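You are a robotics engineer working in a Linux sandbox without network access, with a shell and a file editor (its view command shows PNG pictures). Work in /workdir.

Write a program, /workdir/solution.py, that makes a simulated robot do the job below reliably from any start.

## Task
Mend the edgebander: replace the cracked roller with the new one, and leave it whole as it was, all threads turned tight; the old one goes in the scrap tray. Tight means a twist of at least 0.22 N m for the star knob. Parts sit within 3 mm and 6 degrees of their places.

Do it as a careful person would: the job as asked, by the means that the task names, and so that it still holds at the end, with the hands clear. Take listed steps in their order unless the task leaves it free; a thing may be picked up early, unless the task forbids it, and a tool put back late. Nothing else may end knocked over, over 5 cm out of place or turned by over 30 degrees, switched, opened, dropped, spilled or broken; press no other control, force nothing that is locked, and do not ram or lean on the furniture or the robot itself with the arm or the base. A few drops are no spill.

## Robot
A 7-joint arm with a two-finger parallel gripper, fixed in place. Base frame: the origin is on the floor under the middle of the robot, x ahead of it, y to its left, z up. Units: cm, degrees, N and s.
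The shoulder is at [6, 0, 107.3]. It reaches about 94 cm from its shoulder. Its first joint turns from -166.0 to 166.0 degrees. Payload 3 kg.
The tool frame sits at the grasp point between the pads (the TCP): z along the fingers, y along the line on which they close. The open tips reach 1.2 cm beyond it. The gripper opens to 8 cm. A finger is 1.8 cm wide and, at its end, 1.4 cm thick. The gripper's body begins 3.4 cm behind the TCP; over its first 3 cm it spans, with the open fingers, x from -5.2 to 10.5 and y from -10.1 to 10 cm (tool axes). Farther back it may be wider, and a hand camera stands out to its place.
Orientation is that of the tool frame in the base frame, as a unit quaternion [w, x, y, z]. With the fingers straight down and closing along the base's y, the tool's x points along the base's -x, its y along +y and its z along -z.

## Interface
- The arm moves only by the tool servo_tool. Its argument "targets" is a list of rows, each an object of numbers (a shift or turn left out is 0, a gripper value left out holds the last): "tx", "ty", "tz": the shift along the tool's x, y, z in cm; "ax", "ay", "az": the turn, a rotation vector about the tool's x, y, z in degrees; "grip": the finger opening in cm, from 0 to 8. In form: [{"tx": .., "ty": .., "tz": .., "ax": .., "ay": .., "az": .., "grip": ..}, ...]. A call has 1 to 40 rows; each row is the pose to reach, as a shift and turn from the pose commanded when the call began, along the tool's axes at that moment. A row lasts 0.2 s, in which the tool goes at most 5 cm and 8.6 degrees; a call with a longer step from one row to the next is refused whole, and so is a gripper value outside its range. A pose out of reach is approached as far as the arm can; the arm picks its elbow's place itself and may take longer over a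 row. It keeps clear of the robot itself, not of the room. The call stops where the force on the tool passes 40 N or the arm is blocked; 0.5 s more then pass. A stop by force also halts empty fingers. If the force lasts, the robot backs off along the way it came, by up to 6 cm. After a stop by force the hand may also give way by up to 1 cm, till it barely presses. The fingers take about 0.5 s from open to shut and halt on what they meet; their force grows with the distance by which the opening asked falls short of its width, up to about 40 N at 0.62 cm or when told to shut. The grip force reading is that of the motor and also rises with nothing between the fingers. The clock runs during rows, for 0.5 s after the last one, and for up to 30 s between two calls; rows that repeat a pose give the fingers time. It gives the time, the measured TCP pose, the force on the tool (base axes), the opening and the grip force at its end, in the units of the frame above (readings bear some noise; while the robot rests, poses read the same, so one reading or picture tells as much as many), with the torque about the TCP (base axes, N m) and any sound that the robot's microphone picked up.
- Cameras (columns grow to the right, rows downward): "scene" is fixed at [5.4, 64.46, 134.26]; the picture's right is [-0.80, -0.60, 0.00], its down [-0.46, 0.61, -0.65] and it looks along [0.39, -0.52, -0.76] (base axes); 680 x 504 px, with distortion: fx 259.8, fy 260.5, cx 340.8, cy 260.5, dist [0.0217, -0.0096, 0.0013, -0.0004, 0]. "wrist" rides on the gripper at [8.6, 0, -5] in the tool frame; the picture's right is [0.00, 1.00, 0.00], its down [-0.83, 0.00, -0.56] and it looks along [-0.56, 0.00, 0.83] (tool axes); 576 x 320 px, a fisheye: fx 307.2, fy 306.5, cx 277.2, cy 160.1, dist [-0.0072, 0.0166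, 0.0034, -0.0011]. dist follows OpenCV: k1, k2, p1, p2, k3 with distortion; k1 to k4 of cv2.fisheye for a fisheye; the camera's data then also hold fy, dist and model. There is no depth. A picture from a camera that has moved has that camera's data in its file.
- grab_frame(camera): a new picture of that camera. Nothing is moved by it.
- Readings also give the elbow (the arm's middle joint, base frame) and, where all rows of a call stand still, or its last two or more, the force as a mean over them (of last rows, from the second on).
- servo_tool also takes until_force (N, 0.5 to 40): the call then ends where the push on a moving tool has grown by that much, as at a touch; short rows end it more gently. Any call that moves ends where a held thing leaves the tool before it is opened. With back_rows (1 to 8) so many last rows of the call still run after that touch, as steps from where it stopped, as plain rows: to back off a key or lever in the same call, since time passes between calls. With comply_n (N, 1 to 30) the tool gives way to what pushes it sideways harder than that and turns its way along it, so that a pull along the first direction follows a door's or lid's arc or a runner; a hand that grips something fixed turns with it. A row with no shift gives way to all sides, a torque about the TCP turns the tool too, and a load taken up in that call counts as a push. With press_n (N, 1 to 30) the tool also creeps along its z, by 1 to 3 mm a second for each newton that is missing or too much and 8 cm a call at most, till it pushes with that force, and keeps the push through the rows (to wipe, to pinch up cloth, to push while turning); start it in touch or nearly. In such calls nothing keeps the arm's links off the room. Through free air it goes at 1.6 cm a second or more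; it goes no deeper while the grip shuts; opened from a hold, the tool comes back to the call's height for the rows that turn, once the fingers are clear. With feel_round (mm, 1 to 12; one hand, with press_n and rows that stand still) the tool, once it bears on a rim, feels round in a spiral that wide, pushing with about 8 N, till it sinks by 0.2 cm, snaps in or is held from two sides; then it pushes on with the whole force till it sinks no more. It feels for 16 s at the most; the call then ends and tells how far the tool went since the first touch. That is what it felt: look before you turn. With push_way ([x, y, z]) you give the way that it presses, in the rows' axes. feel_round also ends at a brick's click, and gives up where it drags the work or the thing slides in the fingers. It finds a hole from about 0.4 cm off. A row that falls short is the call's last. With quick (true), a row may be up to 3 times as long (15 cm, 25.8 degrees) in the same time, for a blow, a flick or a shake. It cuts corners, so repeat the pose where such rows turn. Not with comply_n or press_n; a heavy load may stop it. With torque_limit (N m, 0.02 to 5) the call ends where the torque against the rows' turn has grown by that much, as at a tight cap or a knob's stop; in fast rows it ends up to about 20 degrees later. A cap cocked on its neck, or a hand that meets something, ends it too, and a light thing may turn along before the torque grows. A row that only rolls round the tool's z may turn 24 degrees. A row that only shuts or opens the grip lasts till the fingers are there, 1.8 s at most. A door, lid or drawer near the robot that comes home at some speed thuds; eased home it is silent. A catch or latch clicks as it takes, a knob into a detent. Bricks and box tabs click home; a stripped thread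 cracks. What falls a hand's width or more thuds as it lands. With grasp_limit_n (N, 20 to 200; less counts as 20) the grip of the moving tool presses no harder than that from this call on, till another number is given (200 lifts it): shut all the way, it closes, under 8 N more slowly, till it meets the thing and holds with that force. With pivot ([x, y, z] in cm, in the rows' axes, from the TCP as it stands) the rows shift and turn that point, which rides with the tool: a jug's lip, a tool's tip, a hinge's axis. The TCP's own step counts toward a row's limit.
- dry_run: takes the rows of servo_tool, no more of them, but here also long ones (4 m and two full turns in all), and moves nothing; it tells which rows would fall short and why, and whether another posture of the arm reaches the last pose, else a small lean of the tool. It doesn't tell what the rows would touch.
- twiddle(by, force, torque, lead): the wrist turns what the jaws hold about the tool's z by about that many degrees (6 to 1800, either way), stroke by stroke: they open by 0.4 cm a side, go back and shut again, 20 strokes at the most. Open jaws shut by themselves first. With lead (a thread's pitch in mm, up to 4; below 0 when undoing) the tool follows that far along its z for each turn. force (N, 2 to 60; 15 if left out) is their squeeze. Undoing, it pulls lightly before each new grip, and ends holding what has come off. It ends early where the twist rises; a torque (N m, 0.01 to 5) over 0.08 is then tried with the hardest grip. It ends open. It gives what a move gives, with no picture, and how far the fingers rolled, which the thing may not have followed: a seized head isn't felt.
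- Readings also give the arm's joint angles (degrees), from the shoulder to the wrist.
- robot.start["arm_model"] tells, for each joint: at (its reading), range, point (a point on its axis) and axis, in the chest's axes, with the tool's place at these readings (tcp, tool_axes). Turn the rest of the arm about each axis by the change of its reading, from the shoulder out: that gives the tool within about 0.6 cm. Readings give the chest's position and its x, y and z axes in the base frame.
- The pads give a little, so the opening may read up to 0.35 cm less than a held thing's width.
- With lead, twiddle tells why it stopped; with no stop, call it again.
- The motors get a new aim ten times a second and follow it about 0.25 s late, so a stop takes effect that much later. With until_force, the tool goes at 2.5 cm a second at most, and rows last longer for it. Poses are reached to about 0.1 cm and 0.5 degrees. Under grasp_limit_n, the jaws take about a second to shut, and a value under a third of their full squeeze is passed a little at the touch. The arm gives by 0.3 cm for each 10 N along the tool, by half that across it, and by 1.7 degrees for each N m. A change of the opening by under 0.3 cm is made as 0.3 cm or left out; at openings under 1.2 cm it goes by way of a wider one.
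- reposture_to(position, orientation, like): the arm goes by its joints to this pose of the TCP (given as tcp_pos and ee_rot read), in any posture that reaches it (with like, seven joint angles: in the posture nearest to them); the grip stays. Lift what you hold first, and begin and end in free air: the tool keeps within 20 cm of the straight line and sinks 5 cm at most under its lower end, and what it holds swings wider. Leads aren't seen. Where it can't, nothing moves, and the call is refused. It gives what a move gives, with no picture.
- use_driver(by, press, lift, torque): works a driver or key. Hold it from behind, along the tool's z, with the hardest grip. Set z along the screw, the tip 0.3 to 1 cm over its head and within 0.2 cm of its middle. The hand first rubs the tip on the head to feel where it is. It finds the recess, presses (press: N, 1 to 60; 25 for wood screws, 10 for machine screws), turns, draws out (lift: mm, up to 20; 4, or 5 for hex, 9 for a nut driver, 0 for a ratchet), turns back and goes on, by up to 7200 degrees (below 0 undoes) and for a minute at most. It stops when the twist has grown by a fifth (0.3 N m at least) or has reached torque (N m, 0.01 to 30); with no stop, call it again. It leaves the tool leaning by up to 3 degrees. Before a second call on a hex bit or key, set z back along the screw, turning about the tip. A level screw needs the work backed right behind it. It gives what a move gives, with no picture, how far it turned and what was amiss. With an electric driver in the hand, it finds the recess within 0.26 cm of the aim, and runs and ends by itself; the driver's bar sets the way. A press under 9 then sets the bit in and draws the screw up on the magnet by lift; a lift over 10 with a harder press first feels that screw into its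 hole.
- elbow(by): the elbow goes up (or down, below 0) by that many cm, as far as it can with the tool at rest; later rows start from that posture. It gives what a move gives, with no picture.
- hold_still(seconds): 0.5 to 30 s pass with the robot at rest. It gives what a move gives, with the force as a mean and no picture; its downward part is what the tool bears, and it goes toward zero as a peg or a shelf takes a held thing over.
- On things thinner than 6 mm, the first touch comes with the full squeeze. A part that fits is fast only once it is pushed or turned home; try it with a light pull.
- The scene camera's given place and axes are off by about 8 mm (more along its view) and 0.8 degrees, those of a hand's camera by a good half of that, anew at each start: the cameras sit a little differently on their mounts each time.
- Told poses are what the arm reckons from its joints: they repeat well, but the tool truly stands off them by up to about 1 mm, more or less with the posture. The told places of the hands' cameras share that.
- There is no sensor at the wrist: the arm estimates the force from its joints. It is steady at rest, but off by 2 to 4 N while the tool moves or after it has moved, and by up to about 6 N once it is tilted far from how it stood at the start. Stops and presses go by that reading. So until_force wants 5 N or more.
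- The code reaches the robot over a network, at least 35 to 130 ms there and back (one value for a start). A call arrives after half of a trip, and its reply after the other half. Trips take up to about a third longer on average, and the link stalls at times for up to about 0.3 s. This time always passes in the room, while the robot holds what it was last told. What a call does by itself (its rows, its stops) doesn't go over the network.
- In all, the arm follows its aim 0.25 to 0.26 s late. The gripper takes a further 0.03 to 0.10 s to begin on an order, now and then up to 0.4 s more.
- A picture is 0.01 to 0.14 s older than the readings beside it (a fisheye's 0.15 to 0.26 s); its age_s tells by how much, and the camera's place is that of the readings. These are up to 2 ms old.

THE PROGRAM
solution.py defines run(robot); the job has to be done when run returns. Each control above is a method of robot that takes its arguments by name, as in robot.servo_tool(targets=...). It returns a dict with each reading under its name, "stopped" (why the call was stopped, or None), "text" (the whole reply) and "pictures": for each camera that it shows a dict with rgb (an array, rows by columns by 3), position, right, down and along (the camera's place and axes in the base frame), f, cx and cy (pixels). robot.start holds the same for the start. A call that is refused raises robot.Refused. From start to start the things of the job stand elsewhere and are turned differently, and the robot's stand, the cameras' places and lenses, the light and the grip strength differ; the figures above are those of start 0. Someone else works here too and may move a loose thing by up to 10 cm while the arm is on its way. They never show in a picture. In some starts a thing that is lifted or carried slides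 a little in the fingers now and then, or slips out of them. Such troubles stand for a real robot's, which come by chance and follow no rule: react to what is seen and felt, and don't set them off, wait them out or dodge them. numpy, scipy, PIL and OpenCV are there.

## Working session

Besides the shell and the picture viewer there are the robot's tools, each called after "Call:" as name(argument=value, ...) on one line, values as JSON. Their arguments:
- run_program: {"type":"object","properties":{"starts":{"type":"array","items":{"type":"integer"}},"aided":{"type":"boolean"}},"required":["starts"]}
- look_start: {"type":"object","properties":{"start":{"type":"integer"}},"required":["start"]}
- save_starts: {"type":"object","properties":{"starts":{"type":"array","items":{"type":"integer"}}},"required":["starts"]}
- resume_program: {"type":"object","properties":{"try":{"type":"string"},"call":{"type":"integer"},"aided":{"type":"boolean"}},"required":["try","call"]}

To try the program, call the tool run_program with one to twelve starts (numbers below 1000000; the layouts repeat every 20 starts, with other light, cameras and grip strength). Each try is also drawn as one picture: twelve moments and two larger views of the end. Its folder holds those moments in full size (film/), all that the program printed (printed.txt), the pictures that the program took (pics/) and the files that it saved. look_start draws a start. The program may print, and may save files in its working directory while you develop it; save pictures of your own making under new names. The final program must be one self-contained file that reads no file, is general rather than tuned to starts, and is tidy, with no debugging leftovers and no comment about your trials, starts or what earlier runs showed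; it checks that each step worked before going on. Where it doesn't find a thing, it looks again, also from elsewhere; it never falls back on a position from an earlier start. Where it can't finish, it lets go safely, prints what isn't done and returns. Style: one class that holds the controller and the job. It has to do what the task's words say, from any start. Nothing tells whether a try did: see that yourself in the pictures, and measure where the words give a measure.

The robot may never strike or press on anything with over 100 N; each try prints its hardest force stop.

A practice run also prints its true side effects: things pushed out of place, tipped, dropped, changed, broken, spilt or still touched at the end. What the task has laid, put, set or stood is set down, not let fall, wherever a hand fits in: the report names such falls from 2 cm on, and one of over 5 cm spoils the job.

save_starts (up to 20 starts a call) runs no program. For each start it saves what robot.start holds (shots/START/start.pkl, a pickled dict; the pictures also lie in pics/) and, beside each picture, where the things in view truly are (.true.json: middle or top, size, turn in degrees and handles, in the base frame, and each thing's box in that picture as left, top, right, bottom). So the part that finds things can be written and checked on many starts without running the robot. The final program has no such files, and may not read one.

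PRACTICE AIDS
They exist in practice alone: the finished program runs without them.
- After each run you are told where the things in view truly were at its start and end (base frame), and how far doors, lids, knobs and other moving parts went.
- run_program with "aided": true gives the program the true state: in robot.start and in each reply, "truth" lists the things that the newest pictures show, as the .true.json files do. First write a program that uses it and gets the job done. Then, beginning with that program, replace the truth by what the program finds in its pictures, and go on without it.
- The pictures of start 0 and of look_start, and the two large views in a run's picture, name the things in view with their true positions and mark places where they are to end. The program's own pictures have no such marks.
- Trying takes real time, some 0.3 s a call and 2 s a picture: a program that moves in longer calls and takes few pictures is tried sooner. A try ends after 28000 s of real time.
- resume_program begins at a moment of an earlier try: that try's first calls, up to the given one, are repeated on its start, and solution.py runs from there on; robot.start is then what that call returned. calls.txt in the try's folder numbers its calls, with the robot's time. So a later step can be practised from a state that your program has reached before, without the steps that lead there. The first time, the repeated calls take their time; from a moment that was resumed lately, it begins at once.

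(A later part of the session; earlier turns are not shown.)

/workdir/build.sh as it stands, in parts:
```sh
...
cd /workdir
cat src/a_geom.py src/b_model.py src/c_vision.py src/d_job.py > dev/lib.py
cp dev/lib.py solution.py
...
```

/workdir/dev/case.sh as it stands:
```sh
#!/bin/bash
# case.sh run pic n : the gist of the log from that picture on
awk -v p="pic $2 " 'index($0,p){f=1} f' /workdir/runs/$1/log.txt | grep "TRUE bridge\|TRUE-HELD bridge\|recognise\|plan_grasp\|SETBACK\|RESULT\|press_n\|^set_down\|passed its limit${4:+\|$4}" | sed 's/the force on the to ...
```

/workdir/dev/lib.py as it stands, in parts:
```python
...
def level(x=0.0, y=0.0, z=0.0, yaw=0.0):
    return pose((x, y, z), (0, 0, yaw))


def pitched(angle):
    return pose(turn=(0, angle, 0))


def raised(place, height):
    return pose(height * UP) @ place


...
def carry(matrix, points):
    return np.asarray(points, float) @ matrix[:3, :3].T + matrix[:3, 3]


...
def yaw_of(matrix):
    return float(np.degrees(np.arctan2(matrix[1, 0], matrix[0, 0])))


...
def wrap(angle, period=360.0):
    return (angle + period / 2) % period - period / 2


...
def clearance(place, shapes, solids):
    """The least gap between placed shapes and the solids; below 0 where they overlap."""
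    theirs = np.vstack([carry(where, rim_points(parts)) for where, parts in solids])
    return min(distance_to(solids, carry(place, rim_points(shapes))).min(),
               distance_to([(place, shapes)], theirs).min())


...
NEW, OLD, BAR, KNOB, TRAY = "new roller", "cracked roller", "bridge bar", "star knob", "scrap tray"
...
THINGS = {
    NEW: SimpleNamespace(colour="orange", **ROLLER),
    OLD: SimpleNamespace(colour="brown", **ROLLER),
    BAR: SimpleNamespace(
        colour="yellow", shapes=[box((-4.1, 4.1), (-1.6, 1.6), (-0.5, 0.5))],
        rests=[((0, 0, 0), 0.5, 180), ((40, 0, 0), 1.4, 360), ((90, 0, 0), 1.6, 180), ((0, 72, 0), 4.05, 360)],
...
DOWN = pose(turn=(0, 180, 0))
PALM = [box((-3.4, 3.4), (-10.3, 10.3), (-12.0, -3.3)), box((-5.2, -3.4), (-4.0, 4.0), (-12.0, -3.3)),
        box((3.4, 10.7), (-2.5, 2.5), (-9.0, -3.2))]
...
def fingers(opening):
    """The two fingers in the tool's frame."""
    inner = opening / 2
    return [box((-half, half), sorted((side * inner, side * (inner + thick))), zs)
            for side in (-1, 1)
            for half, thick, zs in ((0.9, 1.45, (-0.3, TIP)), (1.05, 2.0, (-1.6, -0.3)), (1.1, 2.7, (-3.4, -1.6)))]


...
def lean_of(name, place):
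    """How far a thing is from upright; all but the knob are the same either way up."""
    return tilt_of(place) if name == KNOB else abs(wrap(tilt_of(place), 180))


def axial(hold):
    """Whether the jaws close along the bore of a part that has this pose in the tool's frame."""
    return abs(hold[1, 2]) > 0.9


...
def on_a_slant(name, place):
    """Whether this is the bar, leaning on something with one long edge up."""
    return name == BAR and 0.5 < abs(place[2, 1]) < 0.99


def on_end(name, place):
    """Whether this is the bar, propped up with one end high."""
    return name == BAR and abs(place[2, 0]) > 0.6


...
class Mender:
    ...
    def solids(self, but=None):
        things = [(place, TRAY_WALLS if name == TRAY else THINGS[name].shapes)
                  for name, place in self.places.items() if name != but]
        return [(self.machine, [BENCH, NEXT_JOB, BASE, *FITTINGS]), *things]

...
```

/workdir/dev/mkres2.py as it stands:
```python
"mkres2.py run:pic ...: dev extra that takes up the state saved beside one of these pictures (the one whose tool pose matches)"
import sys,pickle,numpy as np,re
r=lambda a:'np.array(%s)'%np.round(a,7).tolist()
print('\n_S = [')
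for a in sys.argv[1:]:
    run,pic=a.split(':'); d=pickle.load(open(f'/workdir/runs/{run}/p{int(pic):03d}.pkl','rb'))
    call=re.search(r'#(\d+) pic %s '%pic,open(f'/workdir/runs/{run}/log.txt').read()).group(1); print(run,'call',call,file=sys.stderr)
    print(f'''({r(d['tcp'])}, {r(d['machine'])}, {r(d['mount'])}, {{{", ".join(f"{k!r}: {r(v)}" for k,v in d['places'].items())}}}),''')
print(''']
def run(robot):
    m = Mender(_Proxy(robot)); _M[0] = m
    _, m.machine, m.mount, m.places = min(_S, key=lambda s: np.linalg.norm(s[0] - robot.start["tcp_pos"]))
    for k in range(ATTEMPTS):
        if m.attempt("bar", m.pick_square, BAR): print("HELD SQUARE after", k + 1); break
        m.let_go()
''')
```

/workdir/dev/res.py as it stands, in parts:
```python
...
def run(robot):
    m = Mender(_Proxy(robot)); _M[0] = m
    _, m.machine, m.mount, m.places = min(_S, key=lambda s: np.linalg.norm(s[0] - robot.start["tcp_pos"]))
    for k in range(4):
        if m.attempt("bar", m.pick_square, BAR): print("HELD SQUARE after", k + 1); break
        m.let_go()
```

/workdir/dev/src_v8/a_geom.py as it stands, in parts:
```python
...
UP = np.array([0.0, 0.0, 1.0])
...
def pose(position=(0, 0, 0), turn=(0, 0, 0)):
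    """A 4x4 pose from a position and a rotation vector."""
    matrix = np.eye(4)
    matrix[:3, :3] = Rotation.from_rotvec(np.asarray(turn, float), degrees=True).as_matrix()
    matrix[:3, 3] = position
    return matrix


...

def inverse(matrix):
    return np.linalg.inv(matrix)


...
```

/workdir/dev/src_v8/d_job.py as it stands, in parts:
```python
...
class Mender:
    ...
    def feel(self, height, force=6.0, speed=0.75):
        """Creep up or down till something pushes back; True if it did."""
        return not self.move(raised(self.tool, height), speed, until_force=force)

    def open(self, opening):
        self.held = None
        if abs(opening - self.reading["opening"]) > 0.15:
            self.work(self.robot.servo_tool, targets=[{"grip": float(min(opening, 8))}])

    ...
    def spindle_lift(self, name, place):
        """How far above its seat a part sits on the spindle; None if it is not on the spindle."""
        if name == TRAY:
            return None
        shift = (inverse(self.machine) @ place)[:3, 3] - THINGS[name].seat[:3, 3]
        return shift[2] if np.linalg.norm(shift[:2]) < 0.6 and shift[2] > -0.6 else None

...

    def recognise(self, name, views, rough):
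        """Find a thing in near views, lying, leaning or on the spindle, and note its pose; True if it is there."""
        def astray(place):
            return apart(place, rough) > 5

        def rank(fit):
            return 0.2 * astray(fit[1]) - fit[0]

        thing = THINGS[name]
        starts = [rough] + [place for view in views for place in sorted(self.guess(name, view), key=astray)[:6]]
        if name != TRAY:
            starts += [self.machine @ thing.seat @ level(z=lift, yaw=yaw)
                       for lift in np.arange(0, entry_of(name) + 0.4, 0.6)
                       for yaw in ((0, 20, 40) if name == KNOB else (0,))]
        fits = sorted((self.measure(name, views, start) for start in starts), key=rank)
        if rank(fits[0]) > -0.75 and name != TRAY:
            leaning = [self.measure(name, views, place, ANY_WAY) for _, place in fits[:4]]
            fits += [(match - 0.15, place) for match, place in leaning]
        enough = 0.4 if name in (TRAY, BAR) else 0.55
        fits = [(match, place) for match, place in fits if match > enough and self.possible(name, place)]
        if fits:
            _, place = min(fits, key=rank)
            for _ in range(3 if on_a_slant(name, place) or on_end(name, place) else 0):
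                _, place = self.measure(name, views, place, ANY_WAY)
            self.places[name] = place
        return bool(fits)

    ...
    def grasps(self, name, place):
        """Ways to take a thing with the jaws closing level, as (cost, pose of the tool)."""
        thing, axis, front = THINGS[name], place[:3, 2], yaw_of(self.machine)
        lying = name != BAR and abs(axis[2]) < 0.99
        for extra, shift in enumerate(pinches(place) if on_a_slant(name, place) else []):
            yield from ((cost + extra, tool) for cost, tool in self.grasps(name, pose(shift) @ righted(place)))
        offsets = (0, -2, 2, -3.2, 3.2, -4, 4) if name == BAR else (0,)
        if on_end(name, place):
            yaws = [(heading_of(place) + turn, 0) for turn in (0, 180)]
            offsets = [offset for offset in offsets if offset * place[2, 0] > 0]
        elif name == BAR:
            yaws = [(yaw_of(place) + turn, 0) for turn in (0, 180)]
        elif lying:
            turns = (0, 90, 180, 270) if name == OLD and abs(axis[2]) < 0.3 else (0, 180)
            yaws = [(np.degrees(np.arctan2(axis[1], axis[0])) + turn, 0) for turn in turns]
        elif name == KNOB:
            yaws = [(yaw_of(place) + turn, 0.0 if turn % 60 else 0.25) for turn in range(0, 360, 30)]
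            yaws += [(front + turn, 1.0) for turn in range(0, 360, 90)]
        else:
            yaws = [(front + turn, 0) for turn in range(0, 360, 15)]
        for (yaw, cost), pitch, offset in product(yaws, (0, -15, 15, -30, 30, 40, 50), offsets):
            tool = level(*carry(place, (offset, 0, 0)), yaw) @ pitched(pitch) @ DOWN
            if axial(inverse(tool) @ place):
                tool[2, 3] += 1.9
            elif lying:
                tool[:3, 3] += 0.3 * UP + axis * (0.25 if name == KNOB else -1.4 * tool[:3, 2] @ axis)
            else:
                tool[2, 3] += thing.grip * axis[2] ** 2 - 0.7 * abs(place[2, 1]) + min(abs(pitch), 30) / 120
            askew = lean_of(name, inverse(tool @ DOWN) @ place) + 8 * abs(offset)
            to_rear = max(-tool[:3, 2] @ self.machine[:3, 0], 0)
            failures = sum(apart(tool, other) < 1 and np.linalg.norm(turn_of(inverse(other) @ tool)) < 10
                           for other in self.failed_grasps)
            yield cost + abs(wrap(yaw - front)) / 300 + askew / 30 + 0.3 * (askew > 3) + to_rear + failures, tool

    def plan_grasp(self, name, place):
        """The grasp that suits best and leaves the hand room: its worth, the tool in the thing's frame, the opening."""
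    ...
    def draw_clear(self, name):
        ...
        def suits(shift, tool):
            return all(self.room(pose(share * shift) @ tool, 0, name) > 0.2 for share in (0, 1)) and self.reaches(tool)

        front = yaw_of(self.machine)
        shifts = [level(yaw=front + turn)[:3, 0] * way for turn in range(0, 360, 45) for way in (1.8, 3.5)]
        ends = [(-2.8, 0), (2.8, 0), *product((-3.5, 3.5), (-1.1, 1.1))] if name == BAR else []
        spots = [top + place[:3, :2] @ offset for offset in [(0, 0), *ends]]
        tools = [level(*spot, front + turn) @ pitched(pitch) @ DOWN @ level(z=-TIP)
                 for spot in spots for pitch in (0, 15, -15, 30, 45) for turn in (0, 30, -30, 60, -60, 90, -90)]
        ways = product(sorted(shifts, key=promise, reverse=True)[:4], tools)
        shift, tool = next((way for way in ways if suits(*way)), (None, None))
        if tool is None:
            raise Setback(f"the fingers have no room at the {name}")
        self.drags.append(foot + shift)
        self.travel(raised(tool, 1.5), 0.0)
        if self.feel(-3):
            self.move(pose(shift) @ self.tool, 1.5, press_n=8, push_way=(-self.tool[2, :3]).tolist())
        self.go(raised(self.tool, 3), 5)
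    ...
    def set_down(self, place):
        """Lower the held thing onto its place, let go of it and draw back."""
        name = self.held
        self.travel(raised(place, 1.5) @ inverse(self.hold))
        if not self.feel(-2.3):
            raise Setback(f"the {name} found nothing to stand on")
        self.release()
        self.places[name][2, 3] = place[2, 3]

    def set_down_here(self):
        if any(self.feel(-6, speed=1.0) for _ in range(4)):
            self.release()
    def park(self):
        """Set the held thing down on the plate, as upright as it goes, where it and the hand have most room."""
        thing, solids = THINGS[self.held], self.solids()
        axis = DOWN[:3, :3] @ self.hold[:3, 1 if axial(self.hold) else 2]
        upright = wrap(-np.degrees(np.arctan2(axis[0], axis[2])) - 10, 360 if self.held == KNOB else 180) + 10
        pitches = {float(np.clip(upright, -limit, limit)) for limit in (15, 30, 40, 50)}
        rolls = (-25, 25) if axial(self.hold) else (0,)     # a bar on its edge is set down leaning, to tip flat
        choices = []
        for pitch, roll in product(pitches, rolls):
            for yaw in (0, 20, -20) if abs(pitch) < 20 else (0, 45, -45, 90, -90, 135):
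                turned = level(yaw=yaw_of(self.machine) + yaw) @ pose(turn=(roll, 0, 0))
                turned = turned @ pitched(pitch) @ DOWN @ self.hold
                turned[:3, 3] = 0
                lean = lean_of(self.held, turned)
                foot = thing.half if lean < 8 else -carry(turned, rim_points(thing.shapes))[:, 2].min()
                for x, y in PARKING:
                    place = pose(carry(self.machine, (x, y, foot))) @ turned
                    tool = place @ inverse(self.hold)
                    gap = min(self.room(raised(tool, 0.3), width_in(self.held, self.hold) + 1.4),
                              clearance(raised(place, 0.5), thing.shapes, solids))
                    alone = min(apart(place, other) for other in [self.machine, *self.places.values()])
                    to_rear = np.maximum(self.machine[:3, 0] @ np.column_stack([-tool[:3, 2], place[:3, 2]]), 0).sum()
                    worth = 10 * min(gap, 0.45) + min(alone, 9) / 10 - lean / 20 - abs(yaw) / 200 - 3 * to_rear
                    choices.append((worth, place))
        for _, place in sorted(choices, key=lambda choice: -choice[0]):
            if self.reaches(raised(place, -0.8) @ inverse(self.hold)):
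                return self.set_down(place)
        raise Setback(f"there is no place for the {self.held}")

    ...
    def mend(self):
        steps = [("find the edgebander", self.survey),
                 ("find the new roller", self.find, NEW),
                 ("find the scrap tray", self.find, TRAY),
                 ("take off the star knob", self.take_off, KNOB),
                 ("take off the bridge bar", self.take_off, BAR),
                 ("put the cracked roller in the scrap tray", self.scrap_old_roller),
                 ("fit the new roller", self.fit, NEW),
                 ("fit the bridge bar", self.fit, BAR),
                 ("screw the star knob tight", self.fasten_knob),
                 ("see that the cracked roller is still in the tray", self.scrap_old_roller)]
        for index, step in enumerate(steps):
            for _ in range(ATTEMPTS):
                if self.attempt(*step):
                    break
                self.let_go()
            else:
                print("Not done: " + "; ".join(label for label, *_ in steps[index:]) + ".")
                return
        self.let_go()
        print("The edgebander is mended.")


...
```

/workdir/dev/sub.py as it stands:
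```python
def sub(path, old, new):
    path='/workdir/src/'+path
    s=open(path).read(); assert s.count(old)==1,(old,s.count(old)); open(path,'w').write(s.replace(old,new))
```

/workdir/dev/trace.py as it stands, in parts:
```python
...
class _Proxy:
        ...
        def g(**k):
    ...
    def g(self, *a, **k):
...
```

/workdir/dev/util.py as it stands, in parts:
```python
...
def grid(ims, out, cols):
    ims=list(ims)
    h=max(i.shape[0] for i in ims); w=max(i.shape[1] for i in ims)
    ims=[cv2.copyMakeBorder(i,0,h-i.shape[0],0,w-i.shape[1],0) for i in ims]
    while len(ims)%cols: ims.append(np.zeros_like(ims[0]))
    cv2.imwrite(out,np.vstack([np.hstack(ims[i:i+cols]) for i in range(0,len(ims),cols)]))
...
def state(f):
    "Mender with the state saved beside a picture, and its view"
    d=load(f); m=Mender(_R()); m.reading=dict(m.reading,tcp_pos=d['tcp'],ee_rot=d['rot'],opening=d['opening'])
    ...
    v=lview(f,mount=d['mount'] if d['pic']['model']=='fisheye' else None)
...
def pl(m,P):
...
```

```bash
cd /workdir/dev && python3 - <<'EOF'
from sub import sub
sub('a_geom.py', '''def inverse(matrix):''', '''def plumbed(place):
    """A pose that leans a little, turned till its z is plumb."""
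    turn = np.degrees(np.cross(place[:3, 2] * np.sign(place[2, 2]), UP))
    return pose(place[:3, 3], turn) @ pose(-place[:3, 3]) @ place


def inverse(matrix):''')
sub('d_job.py', '''        self.places[name][2, 3] = place[2, 3]
''', '''        self.places[name][2, 3] = place[2, 3]
        if lean_of(name, place) < 25:
            self.places[name] = plumbed(self.places[name])
''')
EOF
cd ..; echo "== 48"; dev/case.sh 084_start48 47 9; echo "== 49"; dev/case.sh 084_start49 26 9; echo "== 52"; dev/case.sh 084_start52 38 16 "o[0-4]\.[0-9][0-9] F.*STOP";  echo "== 53"; dev/case.sh 084_start53 101 16 "STOP"
```

```text
== 48
#226 pic 47 TRUE [0.39 3.71 1.46] y5 t43 
recognise (0.64 3.63 1.27 y5.1 t44.7)
recognise (0.50 3.64 1.48 y5.1 t45.1)
plan_grasp none
#241 DRAG (-0.95 3.68 3.87 y90.1 t0.6) o0.00 F[6.1, 1.6, 7.0]  
pick : the lay too close to something
#246 pic 52 TRUE [-0.01  3.81  1.36] y17 t37 
recognise (0.09 3.78 1.37 y17.2 t39.0)
plan_grasp none
== 49
#120 pic 26 TRUE [1.01 6.78 1.78] y-85 t25 
recognise (0.97 6.81 1.78 y-80.0 t24.6)
recognise (1.01 6.82 1.78 y-79.7 t24.6)
plan_grasp none
#135 DRAG (2.29 5.53 2.60 y0.0 t0.3) o0.00 F[2.2, 0.3, 1.3]  
pick : the lay too close to something
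#140 pic 31 TRUE [1.65 6.29 0.78] y-71 t5
recognise (1.71 6.27 0.50 y107.4 t0.0)
plan_grasp none
== 52
#184 pic 38 TRUE [1.98 7.13 1.8 ] y-19 t14
recognise (2.04 7.05 1.90 y-19.9 t14.9)
recognise (2.08 7.03 1.91 y-19.5 t14.9)
plan_grasp [(-1.59 8.33 3.85 y-19.5 t30.0) 5.29]
set_down [(-6.20 0.00 1.60 y90.2 t14.7)]
set_down : the found nothing to stand on
set_down [(-6.20 0.00 1.60 y90.2 t14.7)]
set_down : the found nothing to stand on
#215 uf6.0 (-6.19 -3.77 1.47 y89.8 t30.2) o3.12 F[-0.6, -1.1, 1.4] STOP stopped in row 8: touch
#222 pic 45 TRUE [-6.22  0.76  0.4 ] y90 t0
recognise (-6.18 0.68 0.47 y90.6 t0.0)
plan_grasp [(-6.14 -3.32 1.49 y-89.4 t15.0) 5.20]
set_down [(-6.20 15.00 0.50 y160.0 t0.1)]
#244 uf10 (-2.36 13.61 3.73 y-19.9 t14.9) o3.15 F[-1.2, -1.1, 1.8] STOP stopped in row 7: touch
set_down : the hand did not get through (stopped in row 7: touch
set_down [(-6.20 15.00 0.50 y160.0 t0.1)]
== 53
#569 pic 101 TRUE [6.28 3.54 0.48] y170 t180
recognise (6.27 3.62 0.48 y-10.5 t0.0)
recognise (6.17 3.62 0.48 y-10.4 t0.0)
plan_grasp [(10.10 2.89 1.38 y-10.4 t0.0) 5.20]
set_down [(-6.20 12.00 0.50 y-0.0 t0.4)]
#595 uf10 (-2.19 12.00 3.42 y-0.1 t0.2) o3.13 F[0.4, -0.1, -0.9] STOP stopped in row 8: the force on the tool passed its limi
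set_down : the hand did not get through (stopped in row 8: the force on the tool passed its limit at 40 N (the readings are f
set_down [(-6.20 12.00 0.50 y-0.0 t0.4)]
#598 uf10 (-2.24 11.98 3.41 y-0.2 t0.2) o3.13 F[0.1, 0.0, 1.0] STOP stopped in row 6: the force on the tool passed its limit 
set_down : the hand did not get through (stopped in row 6: the force on the tool passed its limit at 40 N (the readings are f
#599 uf6.0 (-2.25 11.96 3.41 y-0.1 t0.3) o3.13 F[0.3, -0.5, 0.6] STOP stopped in row 3: touch
RESULT 0 in 58 s
#605 pic 108 TRUE [-6.08 11.98  0.48] y179 t180
plan_grasp [(-0.00 0.03 3.98 y0.0 t0.0) 6.20]
recognise cracked roller (10.88 0.28 -0.31 y82.7 t90.0)
recognise cracked roller (10.71 0.34 -0.29 y84.5 t90.0)
```

```bash
cd /workdir/dev && python3 - <<'EOF'
from util import *
ims=[]
for run,n in (('084_start48',51),('084_start49',30),('084_start52',42),('084_start53',105)):
    m,v=state(f'/workdir/runs/{run}/p{n:03d}.pkl'); ims.append(v.raw[20:280,80:500,::-1])
grid(ims,'o.png',2)
EOF
```

```text
(no output)
```

View /workdir/dev/o.png

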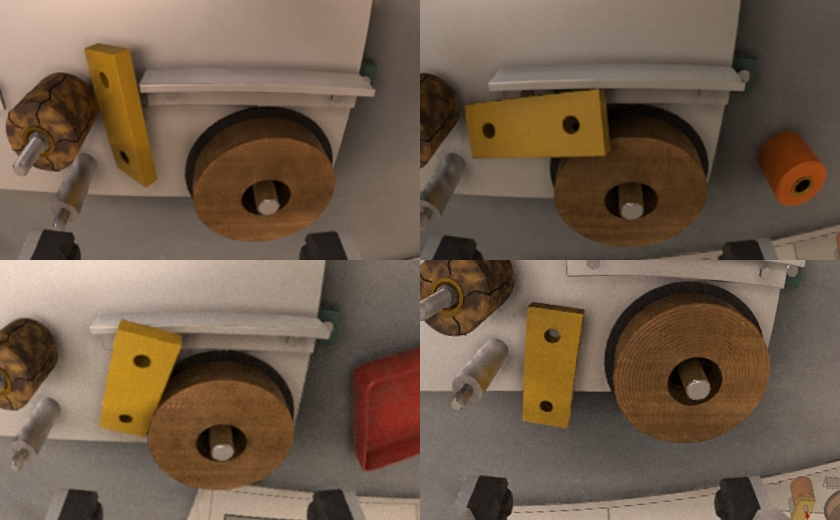

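```bash
cd /workdir/dev && python3 - <<'EOF'
from sub import sub
sub('d_job.py', '''            for yaw in (0, 20, -20) if abs(pitch) < 20 else (0, 45, -45, 90, -90, 135):''',
'''            awkward = abs(pitch) > 20 or abs(self.hold[0, 3]) > 1
            for yaw in (0, 45, -45, 90, -90, 135) if awkward else (0, 20, -20):''')
sub('d_job.py', '''        if not self.feel(-2.3):
''', '''        if not any(self.feel(-2.3) for _ in range(2)):
''')
EOF
python3 mkres2.py 084_start48:47 084_start49:26 084_start50:23 084_start52:38 084_start53:101 | sed 's/m.pick_square, BAR): print("HELD SQUARE after", k + 1)/lambda: (m.take_off(BAR), m.pick_square(BAR), m.park())): print("DONE after", k + 1)/' > res.py; cd .. && ./build.sh dev dev/res.py
```

```text
1246 dev/lib.py084_start48 call 226
084_start49 call 120
084_start50 call 102
084_start52 call 184
084_start53 call 569
```

Call:
resume_program(try="084_start48", call=226, aided=true)

```text
start 48: the program ran to its end; ended at 671 s after 105 calls; force stops 0; side effects: none; picture: runs/085_start48/film.png
truly, at the start (base frame, cm): roller middle [60.2, 17.1, 76.1], turned 44.0 degrees; bridge bar middle [66.1, -11.0, 81.6], turned -90.0 degrees; star knob middle [63.6, -11.0, 83.2], turned -90.0 degrees; cracked roller middle [63.6, -11.0, 78.9], turned -90.0 degrees; scrap top [64.0, 29.0, 74.4], turned -90.0 degrees; screw foot middle [56.5, -31.8, 75.6], turned -90.0 degrees; leg socket middle [56.5, -40.2, 75.7], turned -96.0 degrees; screw foot middle [65.0, -31.8, 75.6], turned -90.0 degrees; leg socket middle [65.0, -40.2, 75.7], turned -92.0 degrees; screw foot middle [73.5, -31.8, 75.6], turned -90.0 degrees
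truly, at the end (base frame, cm): roller middle [60.2, 17.1, 76.1], turned 44.0 degrees; bridge bar middle [57.4, -7.0, 76.9], turned 70.0 degrees; star knob middle [57.5, -20.6, 77.5], turned 120.0 degrees; screw foot middle [56.5, -31.8, 75.6], turned -90.0 degrees; screw foot middle [65.0, -31.8, 75.6], turned -90.0 degrees; screw foot middle [73.5, -31.8, 75.6], turned -90.0 degrees; leg socket middle [56.5, -40.2, 75.7], turned -96.0 degrees; leg socket middle [65.0, -40.2, 75.7], turned -92.0 degrees; screw foot middle [82.0, -31.8, 75.6], turned -90.0 degrees; leg socket middle [73.5, -40.2, 75.7], turned -88.0 degrees; leg socket middle [82.0, -40.2, 75.7], turned -84.0 degrees
DONE after 1
```

Call:
resume_program(try="084_start49", call=120, aided=true)

```text
start 49: the program ran to its end; ended at 694 s after 146 calls; force stops 0; side effects: none; picture: runs/086_start49/film.png
truly, at the start (base frame, cm): roller middle [39.6, 58.5, 76.1], turned -85.0 degrees; bridge bar middle [54.5, 39.0, 81.6], turned -45.0 degrees; star knob middle [52.7, 37.2, 83.2], turned -45.0 degrees; cracked roller middle [52.7, 37.2, 78.9], turned -45.0 degrees; scrap top [24.7, 65.8, 74.4], turned -45.0 degrees
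truly, at the end (base frame, cm): roller middle [39.6, 58.5, 76.1], turned -85.0 degrees; bridge bar middle [49.0, 42.3, 77.3], turned -125.0 degrees; star knob middle [55.1, 26.0, 77.5], turned 105.0 degrees; cracked roller middle [24.8, 65.9, 76.5], turned -44.0 degrees; scrap top [24.7, 65.8, 74.4], turned -45.0 degrees; screw foot middle [68.4, 23.5, 75.6], turned -45.0 degrees; screw foot middle [62.4, 17.5, 75.6], turned -45.0 degrees; screw foot middle [74.4, 29.5, 75.6], turned -45.0 degrees; edgebander leaflet middle [54.5, 73.6, 87.3], turned -38.0 degrees; screw foot middle [80.5, 35.5, 75.6], turned -45.0 degrees; scrap tray middle [24.7, 65.8, 75.4], turned -45.0 degrees; leg socket middle [74.4, 17.6, 75.7], turned -47.0 degrees; leg socket middle [68.4, 11.6, 75.7], turned -51.0 degrees; leg socket middle [80.4, 23.6, 75.7], turned -43.0 degrees; leg socket middle [86.4, 29.6, 75.7], turned -39.0 degrees
Setback in the step 'bar': the bridge bar lay too close to something.
Setback in the step 'bar': the fingers have no room at the bridge bar.
Setback in the step 'bar': the fingers have no room at the bridge bar.
Setback in the step 'bar': the fingers have no room at the bridge bar.
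Setback in the step 'bar': the fingers have no room at the bridge bar.
Setback in the step 'bar': the fingers have no room at the bridge bar.
Setback in the step 'bar': the fingers have no room at the bridge bar.
Setback in the step 'bar': the fingers have no room at the bridge bar.
Setback in the step 'bar': the fingers have no room at the bridge bar.
Setback in the step 'bar': the fingers have no room at the bridge bar.
Setback in the step 'bar': the fingers have no room at the bridge bar.
Setback in the step 'bar': the fingers have no room at the bridge bar.
```

Call:
resume_program(try="084_start50", call=102, aided=true)

```text
start 50: the program ran to its end; ended at 406 s after 50 calls; force stops 0; side effects: none; picture: runs/087_start50/film.png
truly, at the start (base frame, cm): roller middle [39.7, 67.9, 76.1], turned -3.0 degrees; bridge bar middle [47.4, 46.1, 81.6], turned -45.0 degrees; star knob middle [45.7, 44.3, 83.2], turned -45.0 degrees; cracked roller middle [45.7, 44.3, 78.9], turned -45.0 degrees; scrap top [17.6, 72.8, 74.4], turned -45.0 degrees; screw foot middle [55.4, 24.6, 75.6], turned -45.0 degrees; leg socket middle [61.3, 18.6, 75.7], turned -51.0 degrees; screw foot middle [61.4, 30.6, 75.6], turned -45.0 degrees; leg socket middle [67.3, 24.6, 75.7], turned -47.0 degrees; screw foot middle [67.4, 36.6, 75.6], turned -45.0 degrees; leg socket middle [73.3, 30.6, 75.7], turned -43.0 degrees
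truly, at the end (base frame, cm): roller middle [39.7, 67.9, 76.1], turned -3.0 degrees; bridge bar middle [38.4, 42.8, 76.9], turned -66.0 degrees; star knob middle [47.9, 33.2, 77.5], turned 164.0 degrees; cracked roller middle [45.7, 44.3, 78.9], turned -45.0 degrees; scrap top [17.6, 72.8, 74.4], turned -45.0 degrees; screw foot middle [55.4, 24.6, 75.6], turned -45.0 degrees; screw foot middle [61.4, 30.6, 75.6], turned -45.0 degrees; screw foot middle [67.4, 36.6, 75.6], turned -45.0 degrees; leg socket middle [61.3, 18.6, 75.7], turned -51.0 degrees; leg socket middle [67.3, 24.6, 75.7], turned -47.0 degrees; screw foot middle [73.4, 42.6, 75.6], turned -45.0 degrees; scrap tray middle [17.6, 72.8, 75.4], turned -45.0 degrees; leg socket middle [73.3, 30.6, 75.7], turned -43.0 degrees; edgebander leaflet middle [58.5, 77.2, 87.3], turned -32.0 degrees; leg socket middle [79.3, 36.7, 75.7], turned -39.0 degrees
DONE after 1
```

Call:
resume_program(try="084_start52", call=184, aided=true)

```text
start 52: the program ran to its end; ended at 712 s after 145 calls; force stops 1, the hardest at 40 N; side effects: none; picture: runs/088_start52/film.png
truly, at the start (base frame, cm): roller middle [20.5, 55.4, 76.1], turned 50.0 degrees; bridge bar middle [51.0, 42.5, 81.6], turned -45.0 degrees; star knob middle [49.2, 40.7, 83.2], turned -45.0 degrees; cracked roller middle [49.2, 40.7, 78.9], turned -45.0 degrees; scrap top [31.6, 65.4, 74.4], turned 154.0 degrees
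truly, at the end (base frame, cm): roller middle [20.5, 55.4, 76.1], turned 50.0 degrees; bridge bar middle [42.0, 39.2, 76.9], turned 115.0 degrees; star knob middle [51.7, 29.7, 77.5], turned 165.0 degrees; cracked roller middle [31.7, 65.5, 76.5], turned -44.0 degrees; scrap top [31.6, 65.4, 74.4], turned 154.0 degrees; screw foot middle [58.9, 21.0, 75.6], turned -45.0 degrees; screw foot middle [64.9, 27.0, 75.6], turned -45.0 degrees; scrap tray middle [31.6, 65.4, 75.4], turned 154.0 degrees; screw foot middle [70.9, 33.0, 75.6], turned -45.0 degrees; leg socket middle [64.8, 15.1, 75.7], turned -51.0 degrees; leg socket middle [70.9, 21.1, 75.7], turned -47.0 degrees; screw foot middle [76.9, 39.0, 75.6], turned -45.0 degrees; leg socket middle [76.9, 27.1, 75.7], turned -43.0 degrees; leg socket middle [82.9, 33.1, 75.7], turned -39.0 degrees; edgebander leaflet middle [48.1, 81.8, 87.3], turned -58.0 degrees
Setback in the step 'bar': the bridge bar lay too close to something.
Setback in the step 'bar': the bridge bar lay too close to something.
Setback in the step 'bar': the bridge bar lay too close to something.
DONE after 4
```

Call:
resume_program(try="084_start53", call=569, aided=true)

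```text
start 53: the program ran to its end; ended at 1212 s after 59 calls; force stops 1, the hardest at 40 N; side effects: none; picture: runs/089_start53/film.png
truly, at the start (base frame, cm): roller middle [19.9, 46.4, 76.1], turned 120.0 degrees; bridge bar middle [47.4, 39.0, 81.6], turned -45.0 degrees; star knob middle [45.7, 37.2, 83.2], turned -45.0 degrees; cracked roller middle [45.7, 37.2, 78.9], turned -45.0 degrees; scrap top [17.7, 65.8, 74.4], turned -45.0 degrees; edgebander leaflet middle [55.2, 67.8, 87.3], turned -39.0 degrees
truly, at the end (base frame, cm): roller middle [19.9, 46.4, 76.1], turned 120.0 degrees; bridge bar middle [38.3, 35.5, 76.9], turned 115.0 degrees; star knob middle [48.0, 26.1, 77.5], turned 165.0 degrees; cracked roller middle [45.7, 37.2, 78.9], turned -45.0 degrees; scrap top [17.7, 65.8, 74.4], turned -45.0 degrees; screw foot middle [55.4, 17.5, 75.6], turned -45.0 degrees; screw foot middle [61.4, 23.5, 75.6], turned -45.0 degrees; screw foot middle [67.4, 29.5, 75.6], turned -45.0 degrees; leg socket middle [61.3, 11.5, 75.7], turned -51.0 degrees; leg socket middle [67.3, 17.5, 75.7], turned -47.0 degrees; screw foot middle [73.4, 35.5, 75.6], turned -45.0 degrees; scrap tray middle [17.7, 65.8, 75.4], turned -45.0 degrees; leg socket middle [73.3, 23.5, 75.7], turned -43.0 degrees; edgebander leaflet middle [56.6, 69.6, 87.3], turned -35.0 degrees; leg socket middle [79.3, 29.6, 75.7], turned -39.0 degrees
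DONE after 1
```

```bash
cd /workdir/dev && ./case.sh 086_start49 1 8; python3 - <<'EOF'
from util import *
import glob,time
f=sorted(glob.glob('/workdir/runs/086_start49/p*.pkl'))[-1]
m,v=state(f); P=m.places[BAR]; print(pl(m,P), v.truth and [ (carry(inverse(m.machine),t['centre']).round(2),t['tilt']) for t in v.truth if t['name']=='bridge bar'])
S=m.solids(BAR); print('bar clearance',clearance(P,THINGS[BAR].shapes,S).round(2))
res=[]
for yaw,pitch,off,dz in product((0,180),(0,8,15,22,30,35,40,50,-15,-22,-30,-40),(2,2.6,3.2,3.6,4,4.4),(0,0.3)):
  for sg in (1,-1):
    tool=level(*carry(P,(sg*off,0,0)),yaw_of(P)+yaw)@pitched(pitch)@DOWN; tool[2,3]+=0.9+min(abs(pitch),30)/120+dz
    t=raised(tool,0.3); a=clearance(t,PALM,S); 
    if a<-0.5: continue
    b=min(clearance(t,fingers(o),S) for o in (4.2,3.2))
    res.append((round(min(a,b),2),round(a,2),round(b,2),yaw,pitch,sg*off,dz))
for r in sorted(res,reverse=True)[:6]: print(*r)
EOF
```

```text
#1 pic 1 TRUE roller [ 5.83 24.32 -0.32] y-40 t0 TRUE [1.01 6.78 1.78] y-85 t25 TRUE star knob [-6.21 -9.62  1.08] y150 t0 
recognise (0.98 6.85 1.74 y-80.2 t24.4)
recognise (1.02 6.83 1.74 y-80.1 t24.4)
plan_grasp none
plan_grasp [(0.00 0.01 3.96 y-0.0 t0.0) 6.20]
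set_down [(0.36 40.03 0.04 y0.0 t0.5)]
plan_grasp none
#49 DRAG (1.03 5.13 3.41 y-0.1 t0.5) o0.00 F[-1.0, 1.5, 6.6]  
(1.18 6.22 0.56 y97.0 t0.0) [(array([1.01, 6.22, 0.88]), 5)]
bar clearance -0.56
0.11 0.11 0.42 0 22 -2.6 0.3
-0.11 -0.11 0.82 0 22 -3.2 0.3
-0.14 0.34 -0.14 0 22 -2 0.3
-0.17 -0.17 0.3 0 22 -2.6 0
-0.24 -0.24 0.55 0 22 -3.6 0.3
-0.25 0.06 -0.25 0 22 -2 0
```

```bash
cd /workdir/dev && python3 - <<'EOF'
from sub import sub
sub('d_job.py', '''(0, -2, 2, -3.2, 3.2, -4, 4) if''', '''(0, -2, 2, -2.6, 2.6, -3.2, 3.2, -4, 4) if''')
sub('d_job.py', '''product(yaws, (0, -15, 15, -30, 30, 40, 50), offsets)''', '''product(yaws, (0, -15, 15, -22, 22, -30, 30, 40, 50), offsets)''')
sub('d_job.py', '''            for _ in range(3 if on_a_slant(name, place) or on_end(name, place) else 0):
''', '''            for _ in range(3 if name == BAR and self.propped(place) else 0):
''')
sub('d_job.py', '''    def recognise(self''', '''    def propped(self, place):
        """Whether the bar, seen at about this place, must be lying on or against something."""
        return self.spindle_lift(BAR, place) is None and (
            lean_of(BAR, place) > 20 or clearance(place, THINGS[BAR].shapes, self.solids(BAR)) < -0.25)

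    def recognise(self''')
sub('d_job.py', '''for pitch in (0, 15, -15, 30, 45) for turn''', '''for pitch in (0, 15, -15, 24, 34, 45) for turn''')
sub('d_job.py', '''reverse=True)[:4], tools)''', '''reverse=True)[:8], tools)''')
EOF
cd .. && ./build.sh dev && cd dev && python3 - <<'EOF'
from util import *
import glob,time,re
log=open('/workdir/runs/086_start49/log.txt').read().split('\n')
i=[k for k,l in enumerate(log) if l.startswith('inspect [bridge')][-1]
a,b=[int(re.search(r'pic (\d+)',l).group(1)) for l in log[i:i+8] if ' pic ' in l][:2]
m,v=state(f'/workdir/runs/086_start49/p{a:03d}.pkl'); m,v2=state(f'/workdir/runs/086_start49/p{b:03d}.pkl')
m.places.pop(BAR,None); print(m.recognise(BAR,[v,v2],m.machine@level(1,6.8,1.7,-80))); P=m.places[BAR]
t=time.time(); w,g,op=m.plan_grasp(BAR,P); print(pl(m,P),w,None if g is None else pl(m,P@g@DOWN),op,time.time()-t)
m,v=state('/workdir/runs/086_start49/p001.pkl'); m.places.pop(OLD); m.places[BAR]=P0=None
m,v=state('/workdir/runs/086_start49/p006.pkl'); P=m.places[BAR]; m.places.pop(OLD,None); w,g,op=m.plan_grasp(BAR,P); print(pl(m,P),w,None if g is None else pl(m,P@g@DOWN),op)
EOF
python3 mkres2.py 084_start49:26 | sed 's/range(ATTEMPTS)/range(6)/; s/m.pick_square, BAR): print("HELD SQUARE after", k + 1)/lambda: (m.take_off(BAR), m.pick_square(BAR), m.park())): print("DONE after", k + 1)/' > res.py; cd .. && ./build.sh dev dev/res.py
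```

```text
1251 dev/lib.py
True
(1.06 6.20 0.84 y99.8 t6.9) -inf None None 2.7942423820495605
(1.02 6.83 1.74 y-80.1 t24.4) -inf None None
1251 dev/lib.py084_start49 call 120
```

Call:
resume_program(try="084_start49", call=120, aided=true)

```text
start 49: the program ran to its end; ended at 677 s after 158 calls; force stops 2, the hardest at 44 N; side effects: none; picture: runs/090_start49/film.png
truly, at the start (base frame, cm): roller middle [39.6, 58.5, 76.1], turned -85.0 degrees; bridge bar middle [54.5, 39.0, 81.6], turned -45.0 degrees; star knob middle [52.7, 37.2, 83.2], turned -45.0 degrees; cracked roller middle [52.7, 37.2, 78.9], turned -45.0 degrees; scrap top [24.7, 65.8, 74.4], turned -45.0 degrees
truly, at the end (base frame, cm): roller middle [39.6, 58.5, 76.1], turned -85.0 degrees; bridge bar middle [49.8, 40.9, 77.3], turned -135.0 degrees; star knob middle [55.1, 26.0, 77.5], turned 105.0 degrees; cracked roller middle [24.7, 65.8, 76.5], turned -44.0 degrees; scrap top [24.7, 65.8, 74.4], turned -45.0 degrees; screw foot middle [68.4, 23.5, 75.6], turned -45.0 degrees; screw foot middle [62.4, 17.5, 75.6], turned -45.0 degrees; screw foot middle [74.4, 29.5, 75.6], turned -45.0 degrees; edgebander leaflet middle [54.5, 73.6, 87.3], turned -38.0 degrees; screw foot middle [80.5, 35.5, 75.6], turned -45.0 degrees; leg socket middle [74.4, 17.6, 75.7], turned -47.0 degrees; leg socket middle [68.4, 11.6, 75.7], turned -51.0 degrees; leg socket middle [80.4, 23.6, 75.7], turned -43.0 degrees; scrap tray middle [24.7, 65.8, 75.4], turned -45.0 degrees; leg socket middle [86.4, 29.6, 75.7], turned -39.0 degrees
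Setback in the step 'bar': the bridge bar lay too close to something.
Setback in the step 'bar': the bridge bar lay too close to something.
Setback in the step 'bar': the bridge bar lay too close to something.
Setback in the step 'bar': the bridge bar lay too close to something.
Setback in the step 'bar': the bridge bar lay too close to something.
Setback in the step 'bar': the bridge bar lay too close to something.
```

```bash
cd /workdir/dev && python3 - <<'EOF'
from sub import sub
sub('d_job.py', '''reverse=True)[:8], tools)''', '''reverse=True)[:4], tools)''')
sub('d_job.py', '''            yield cost + abs(wrap(yaw - front)) / 300 + askew / 30 + 0.3 * (askew > 3) + to_rear + failures, tool
''', '''            cost += abs(wrap(yaw - front)) / 300 + askew / 30 + 0.3 * (askew > 3) + to_rear + failures
            yield cost, tool
            if not axial(inverse(tool) @ place):
                yield cost + 2, raised(tool, 0.35)      # a shallow grip, for where nothing else fits
''')
EOF
cd .. && ./build.sh dev && cd dev && python3 - <<'EOF'
from util import *
import glob,time,re
log=open('/workdir/runs/086_start49/log.txt').read().split('\n')
i=[k for k,l in enumerate(log) if l.startswith('inspect [bridge')][-1]
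a,b=[int(re.search(r'pic (\d+)',l).group(1)) for l in log[i:i+8] if ' pic ' in l][:2]
m,v=state(f'/workdir/runs/086_start49/p{a:03d}.pkl'); m,v2=state(f'/workdir/runs/086_start49/p{b:03d}.pkl')
m.places.pop(BAR,None); m.recognise(BAR,[v,v2],m.machine@level(1,6.8,1.7,-80)); P=m.places[BAR]
def show(m,P):
    t=time.time(); w,g,op=m.plan_grasp(BAR,P); print(pl(m,P),round(w,2),None if g is None else pl(m,P@g@DOWN),op,round(time.time()-t,1))
show(m,P)
m,v=state('/workdir/runs/086_start49/p006.pkl'); P=m.places[BAR]; m.places.pop(OLD,None); show(m,P)
for run,n in (('075_start40',152),('084_start48',51),('084_start52',42),('084_start53',43),('084_start53',86)):
    m,v=state(f'/workdir/runs/{run}/p{n:03d}.pkl')
    if BAR in m.places: P=m.places[BAR]; show(m,P); m.places.pop(OLD,None); print('   w/o roller',end=' '); show(m,P)
EOF
cd ..; python3 - <<'EOF'
import subprocess
EOF
./build.sh dev dev/res.py
```

```text
1254 dev/lib.py
(1.06 6.20 0.84 y99.8 t6.9) -inf None None 6.3
(1.02 6.83 1.74 y-80.1 t24.4) -4.44 (1.56 3.73 2.19 y99.9 t22.0) 5.3402902388104065 5.3
(1.31 7.61 1.66 y111.8 t39.9) -4.76 (1.58 4.88 2.92 y-68.2 t15.0) 5.1009387090983145 8.9
   w/o roller (1.31 7.61 1.66 y111.8 t39.9) -2.64 (2.50 4.65 1.65 y111.8 t15.0) 5.1009387090983145 1.9
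(0.64 3.63 1.27 y5.1 t44.7) -inf None None 12.6
   w/o roller (0.64 3.63 1.27 y5.1 t44.7) -3.28 (-3.34 3.28 1.33 y-174.9 t15.0) 4.979090976464439 2.8
(2.04 7.05 1.90 y-19.9 t14.9) -2.64 (-1.62 8.37 3.84 y-19.9 t30.0) 5.293800642616372 2.7
   w/o roller (2.04 7.05 1.90 y-19.9 t14.9) -2.64 (-1.62 8.37 3.84 y-19.9 t30.0) 5.293800642616372 2.5
(16.11 5.01 -1.91 y60.5 t0.0) -2.98 (18.08 8.49 -0.76 y60.5 t40.0) 5.199999999999999 3.4
   w/o roller (16.11 5.01 -1.91 y60.5 t0.0) -2.98 (18.08 8.49 -0.76 y60.5 t40.0) 5.199999999999999 3.2
(0.86 6.85 2.10 y-12.2 t18.2) -1.47 (-2.12 7.50 3.83 y-12.2 t0.0) 5.268968773473065 0.8
   w/o roller (0.86 6.85 2.10 y-12.2 t18.2) -1.47 (-2.12 7.50 3.83 y-12.2 t0.0) 5.268968773473065 0.8
1254 dev/lib.py
```

Call:
resume_program(try="084_start49", call=120, aided=true)

```text
start 49: the program ran to its end; ended at 570 s after 133 calls; force stops 0; side effects: none; picture: runs/091_start49/film.png
truly, at the start (base frame, cm): roller middle [39.6, 58.5, 76.1], turned -85.0 degrees; bridge bar middle [54.5, 39.0, 81.6], turned -45.0 degrees; star knob middle [52.7, 37.2, 83.2], turned -45.0 degrees; cracked roller middle [52.7, 37.2, 78.9], turned -45.0 degrees; scrap top [24.7, 65.8, 74.4], turned -45.0 degrees
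truly, at the end (base frame, cm): roller middle [39.6, 58.5, 76.1], turned -85.0 degrees; bridge bar middle [45.5, 35.6, 76.9], turned 115.0 degrees; star knob middle [55.1, 26.0, 77.5], turned 105.0 degrees; cracked roller middle [24.7, 65.8, 76.5], turned -50.0 degrees; scrap top [24.7, 65.8, 74.4], turned -45.0 degrees; screw foot middle [62.4, 17.5, 75.6], turned -45.0 degrees; screw foot middle [68.4, 23.5, 75.6], turned -45.0 degrees; screw foot middle [74.4, 29.5, 75.6], turned -45.0 degrees; leg socket middle [68.4, 11.6, 75.7], turned -51.0 degrees; leg socket middle [74.4, 17.6, 75.7], turned -47.0 degrees; screw foot middle [80.5, 35.5, 75.6], turned -45.0 degrees; scrap tray middle [24.7, 65.8, 75.4], turned -45.0 degrees; leg socket middle [80.4, 23.6, 75.7], turned -43.0 degrees; edgebander leaflet middle [54.5, 73.6, 87.3], turned -38.0 degrees
Setback in the step 'bar': the cracked roller slipped out of the fingers.
DONE after 2
```

```bash
cd /workdir && d=$(ls runs | tail -1); echo $d; dev/case.sh $d 1 18 | tail -13; awk 'length>120' dev/lib.py
```

```text
091_start49
plan_grasp [(0.01 -0.01 3.95 y-0.0 t0.0) 6.20]
pick : the cracked roller slipped out of the fingers
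plan_grasp none
recognise cracked roller (0.03 -0.03 2.40 y-45.0 t0.0)
recognise cracked roller (-0.02 -0.03 2.62 y-45.0 t0.0)
plan_grasp [(-0.03 -0.02 3.97 y-0.0 t0.0) 6.20]
set_down [(0.33 40.02 0.02 y-45.2 t0.3)]
plan_grasp [(1.56 3.74 2.10 y100.6 t22.0) 5.31]
set_down [(-6.20 12.00 2.35 y-135.1 t31.5)]
#108 pic 27 TRUE [-6.69 11.95  0.48] y-133 t0
recognise (-6.75 11.93 0.47 y46.8 t0.0)
plan_grasp [(-6.72 11.94 1.34 y46.8 t0.0) 5.20]
set_down [(-6.20 4.00 0.50 y-19.9 t0.1)]
```

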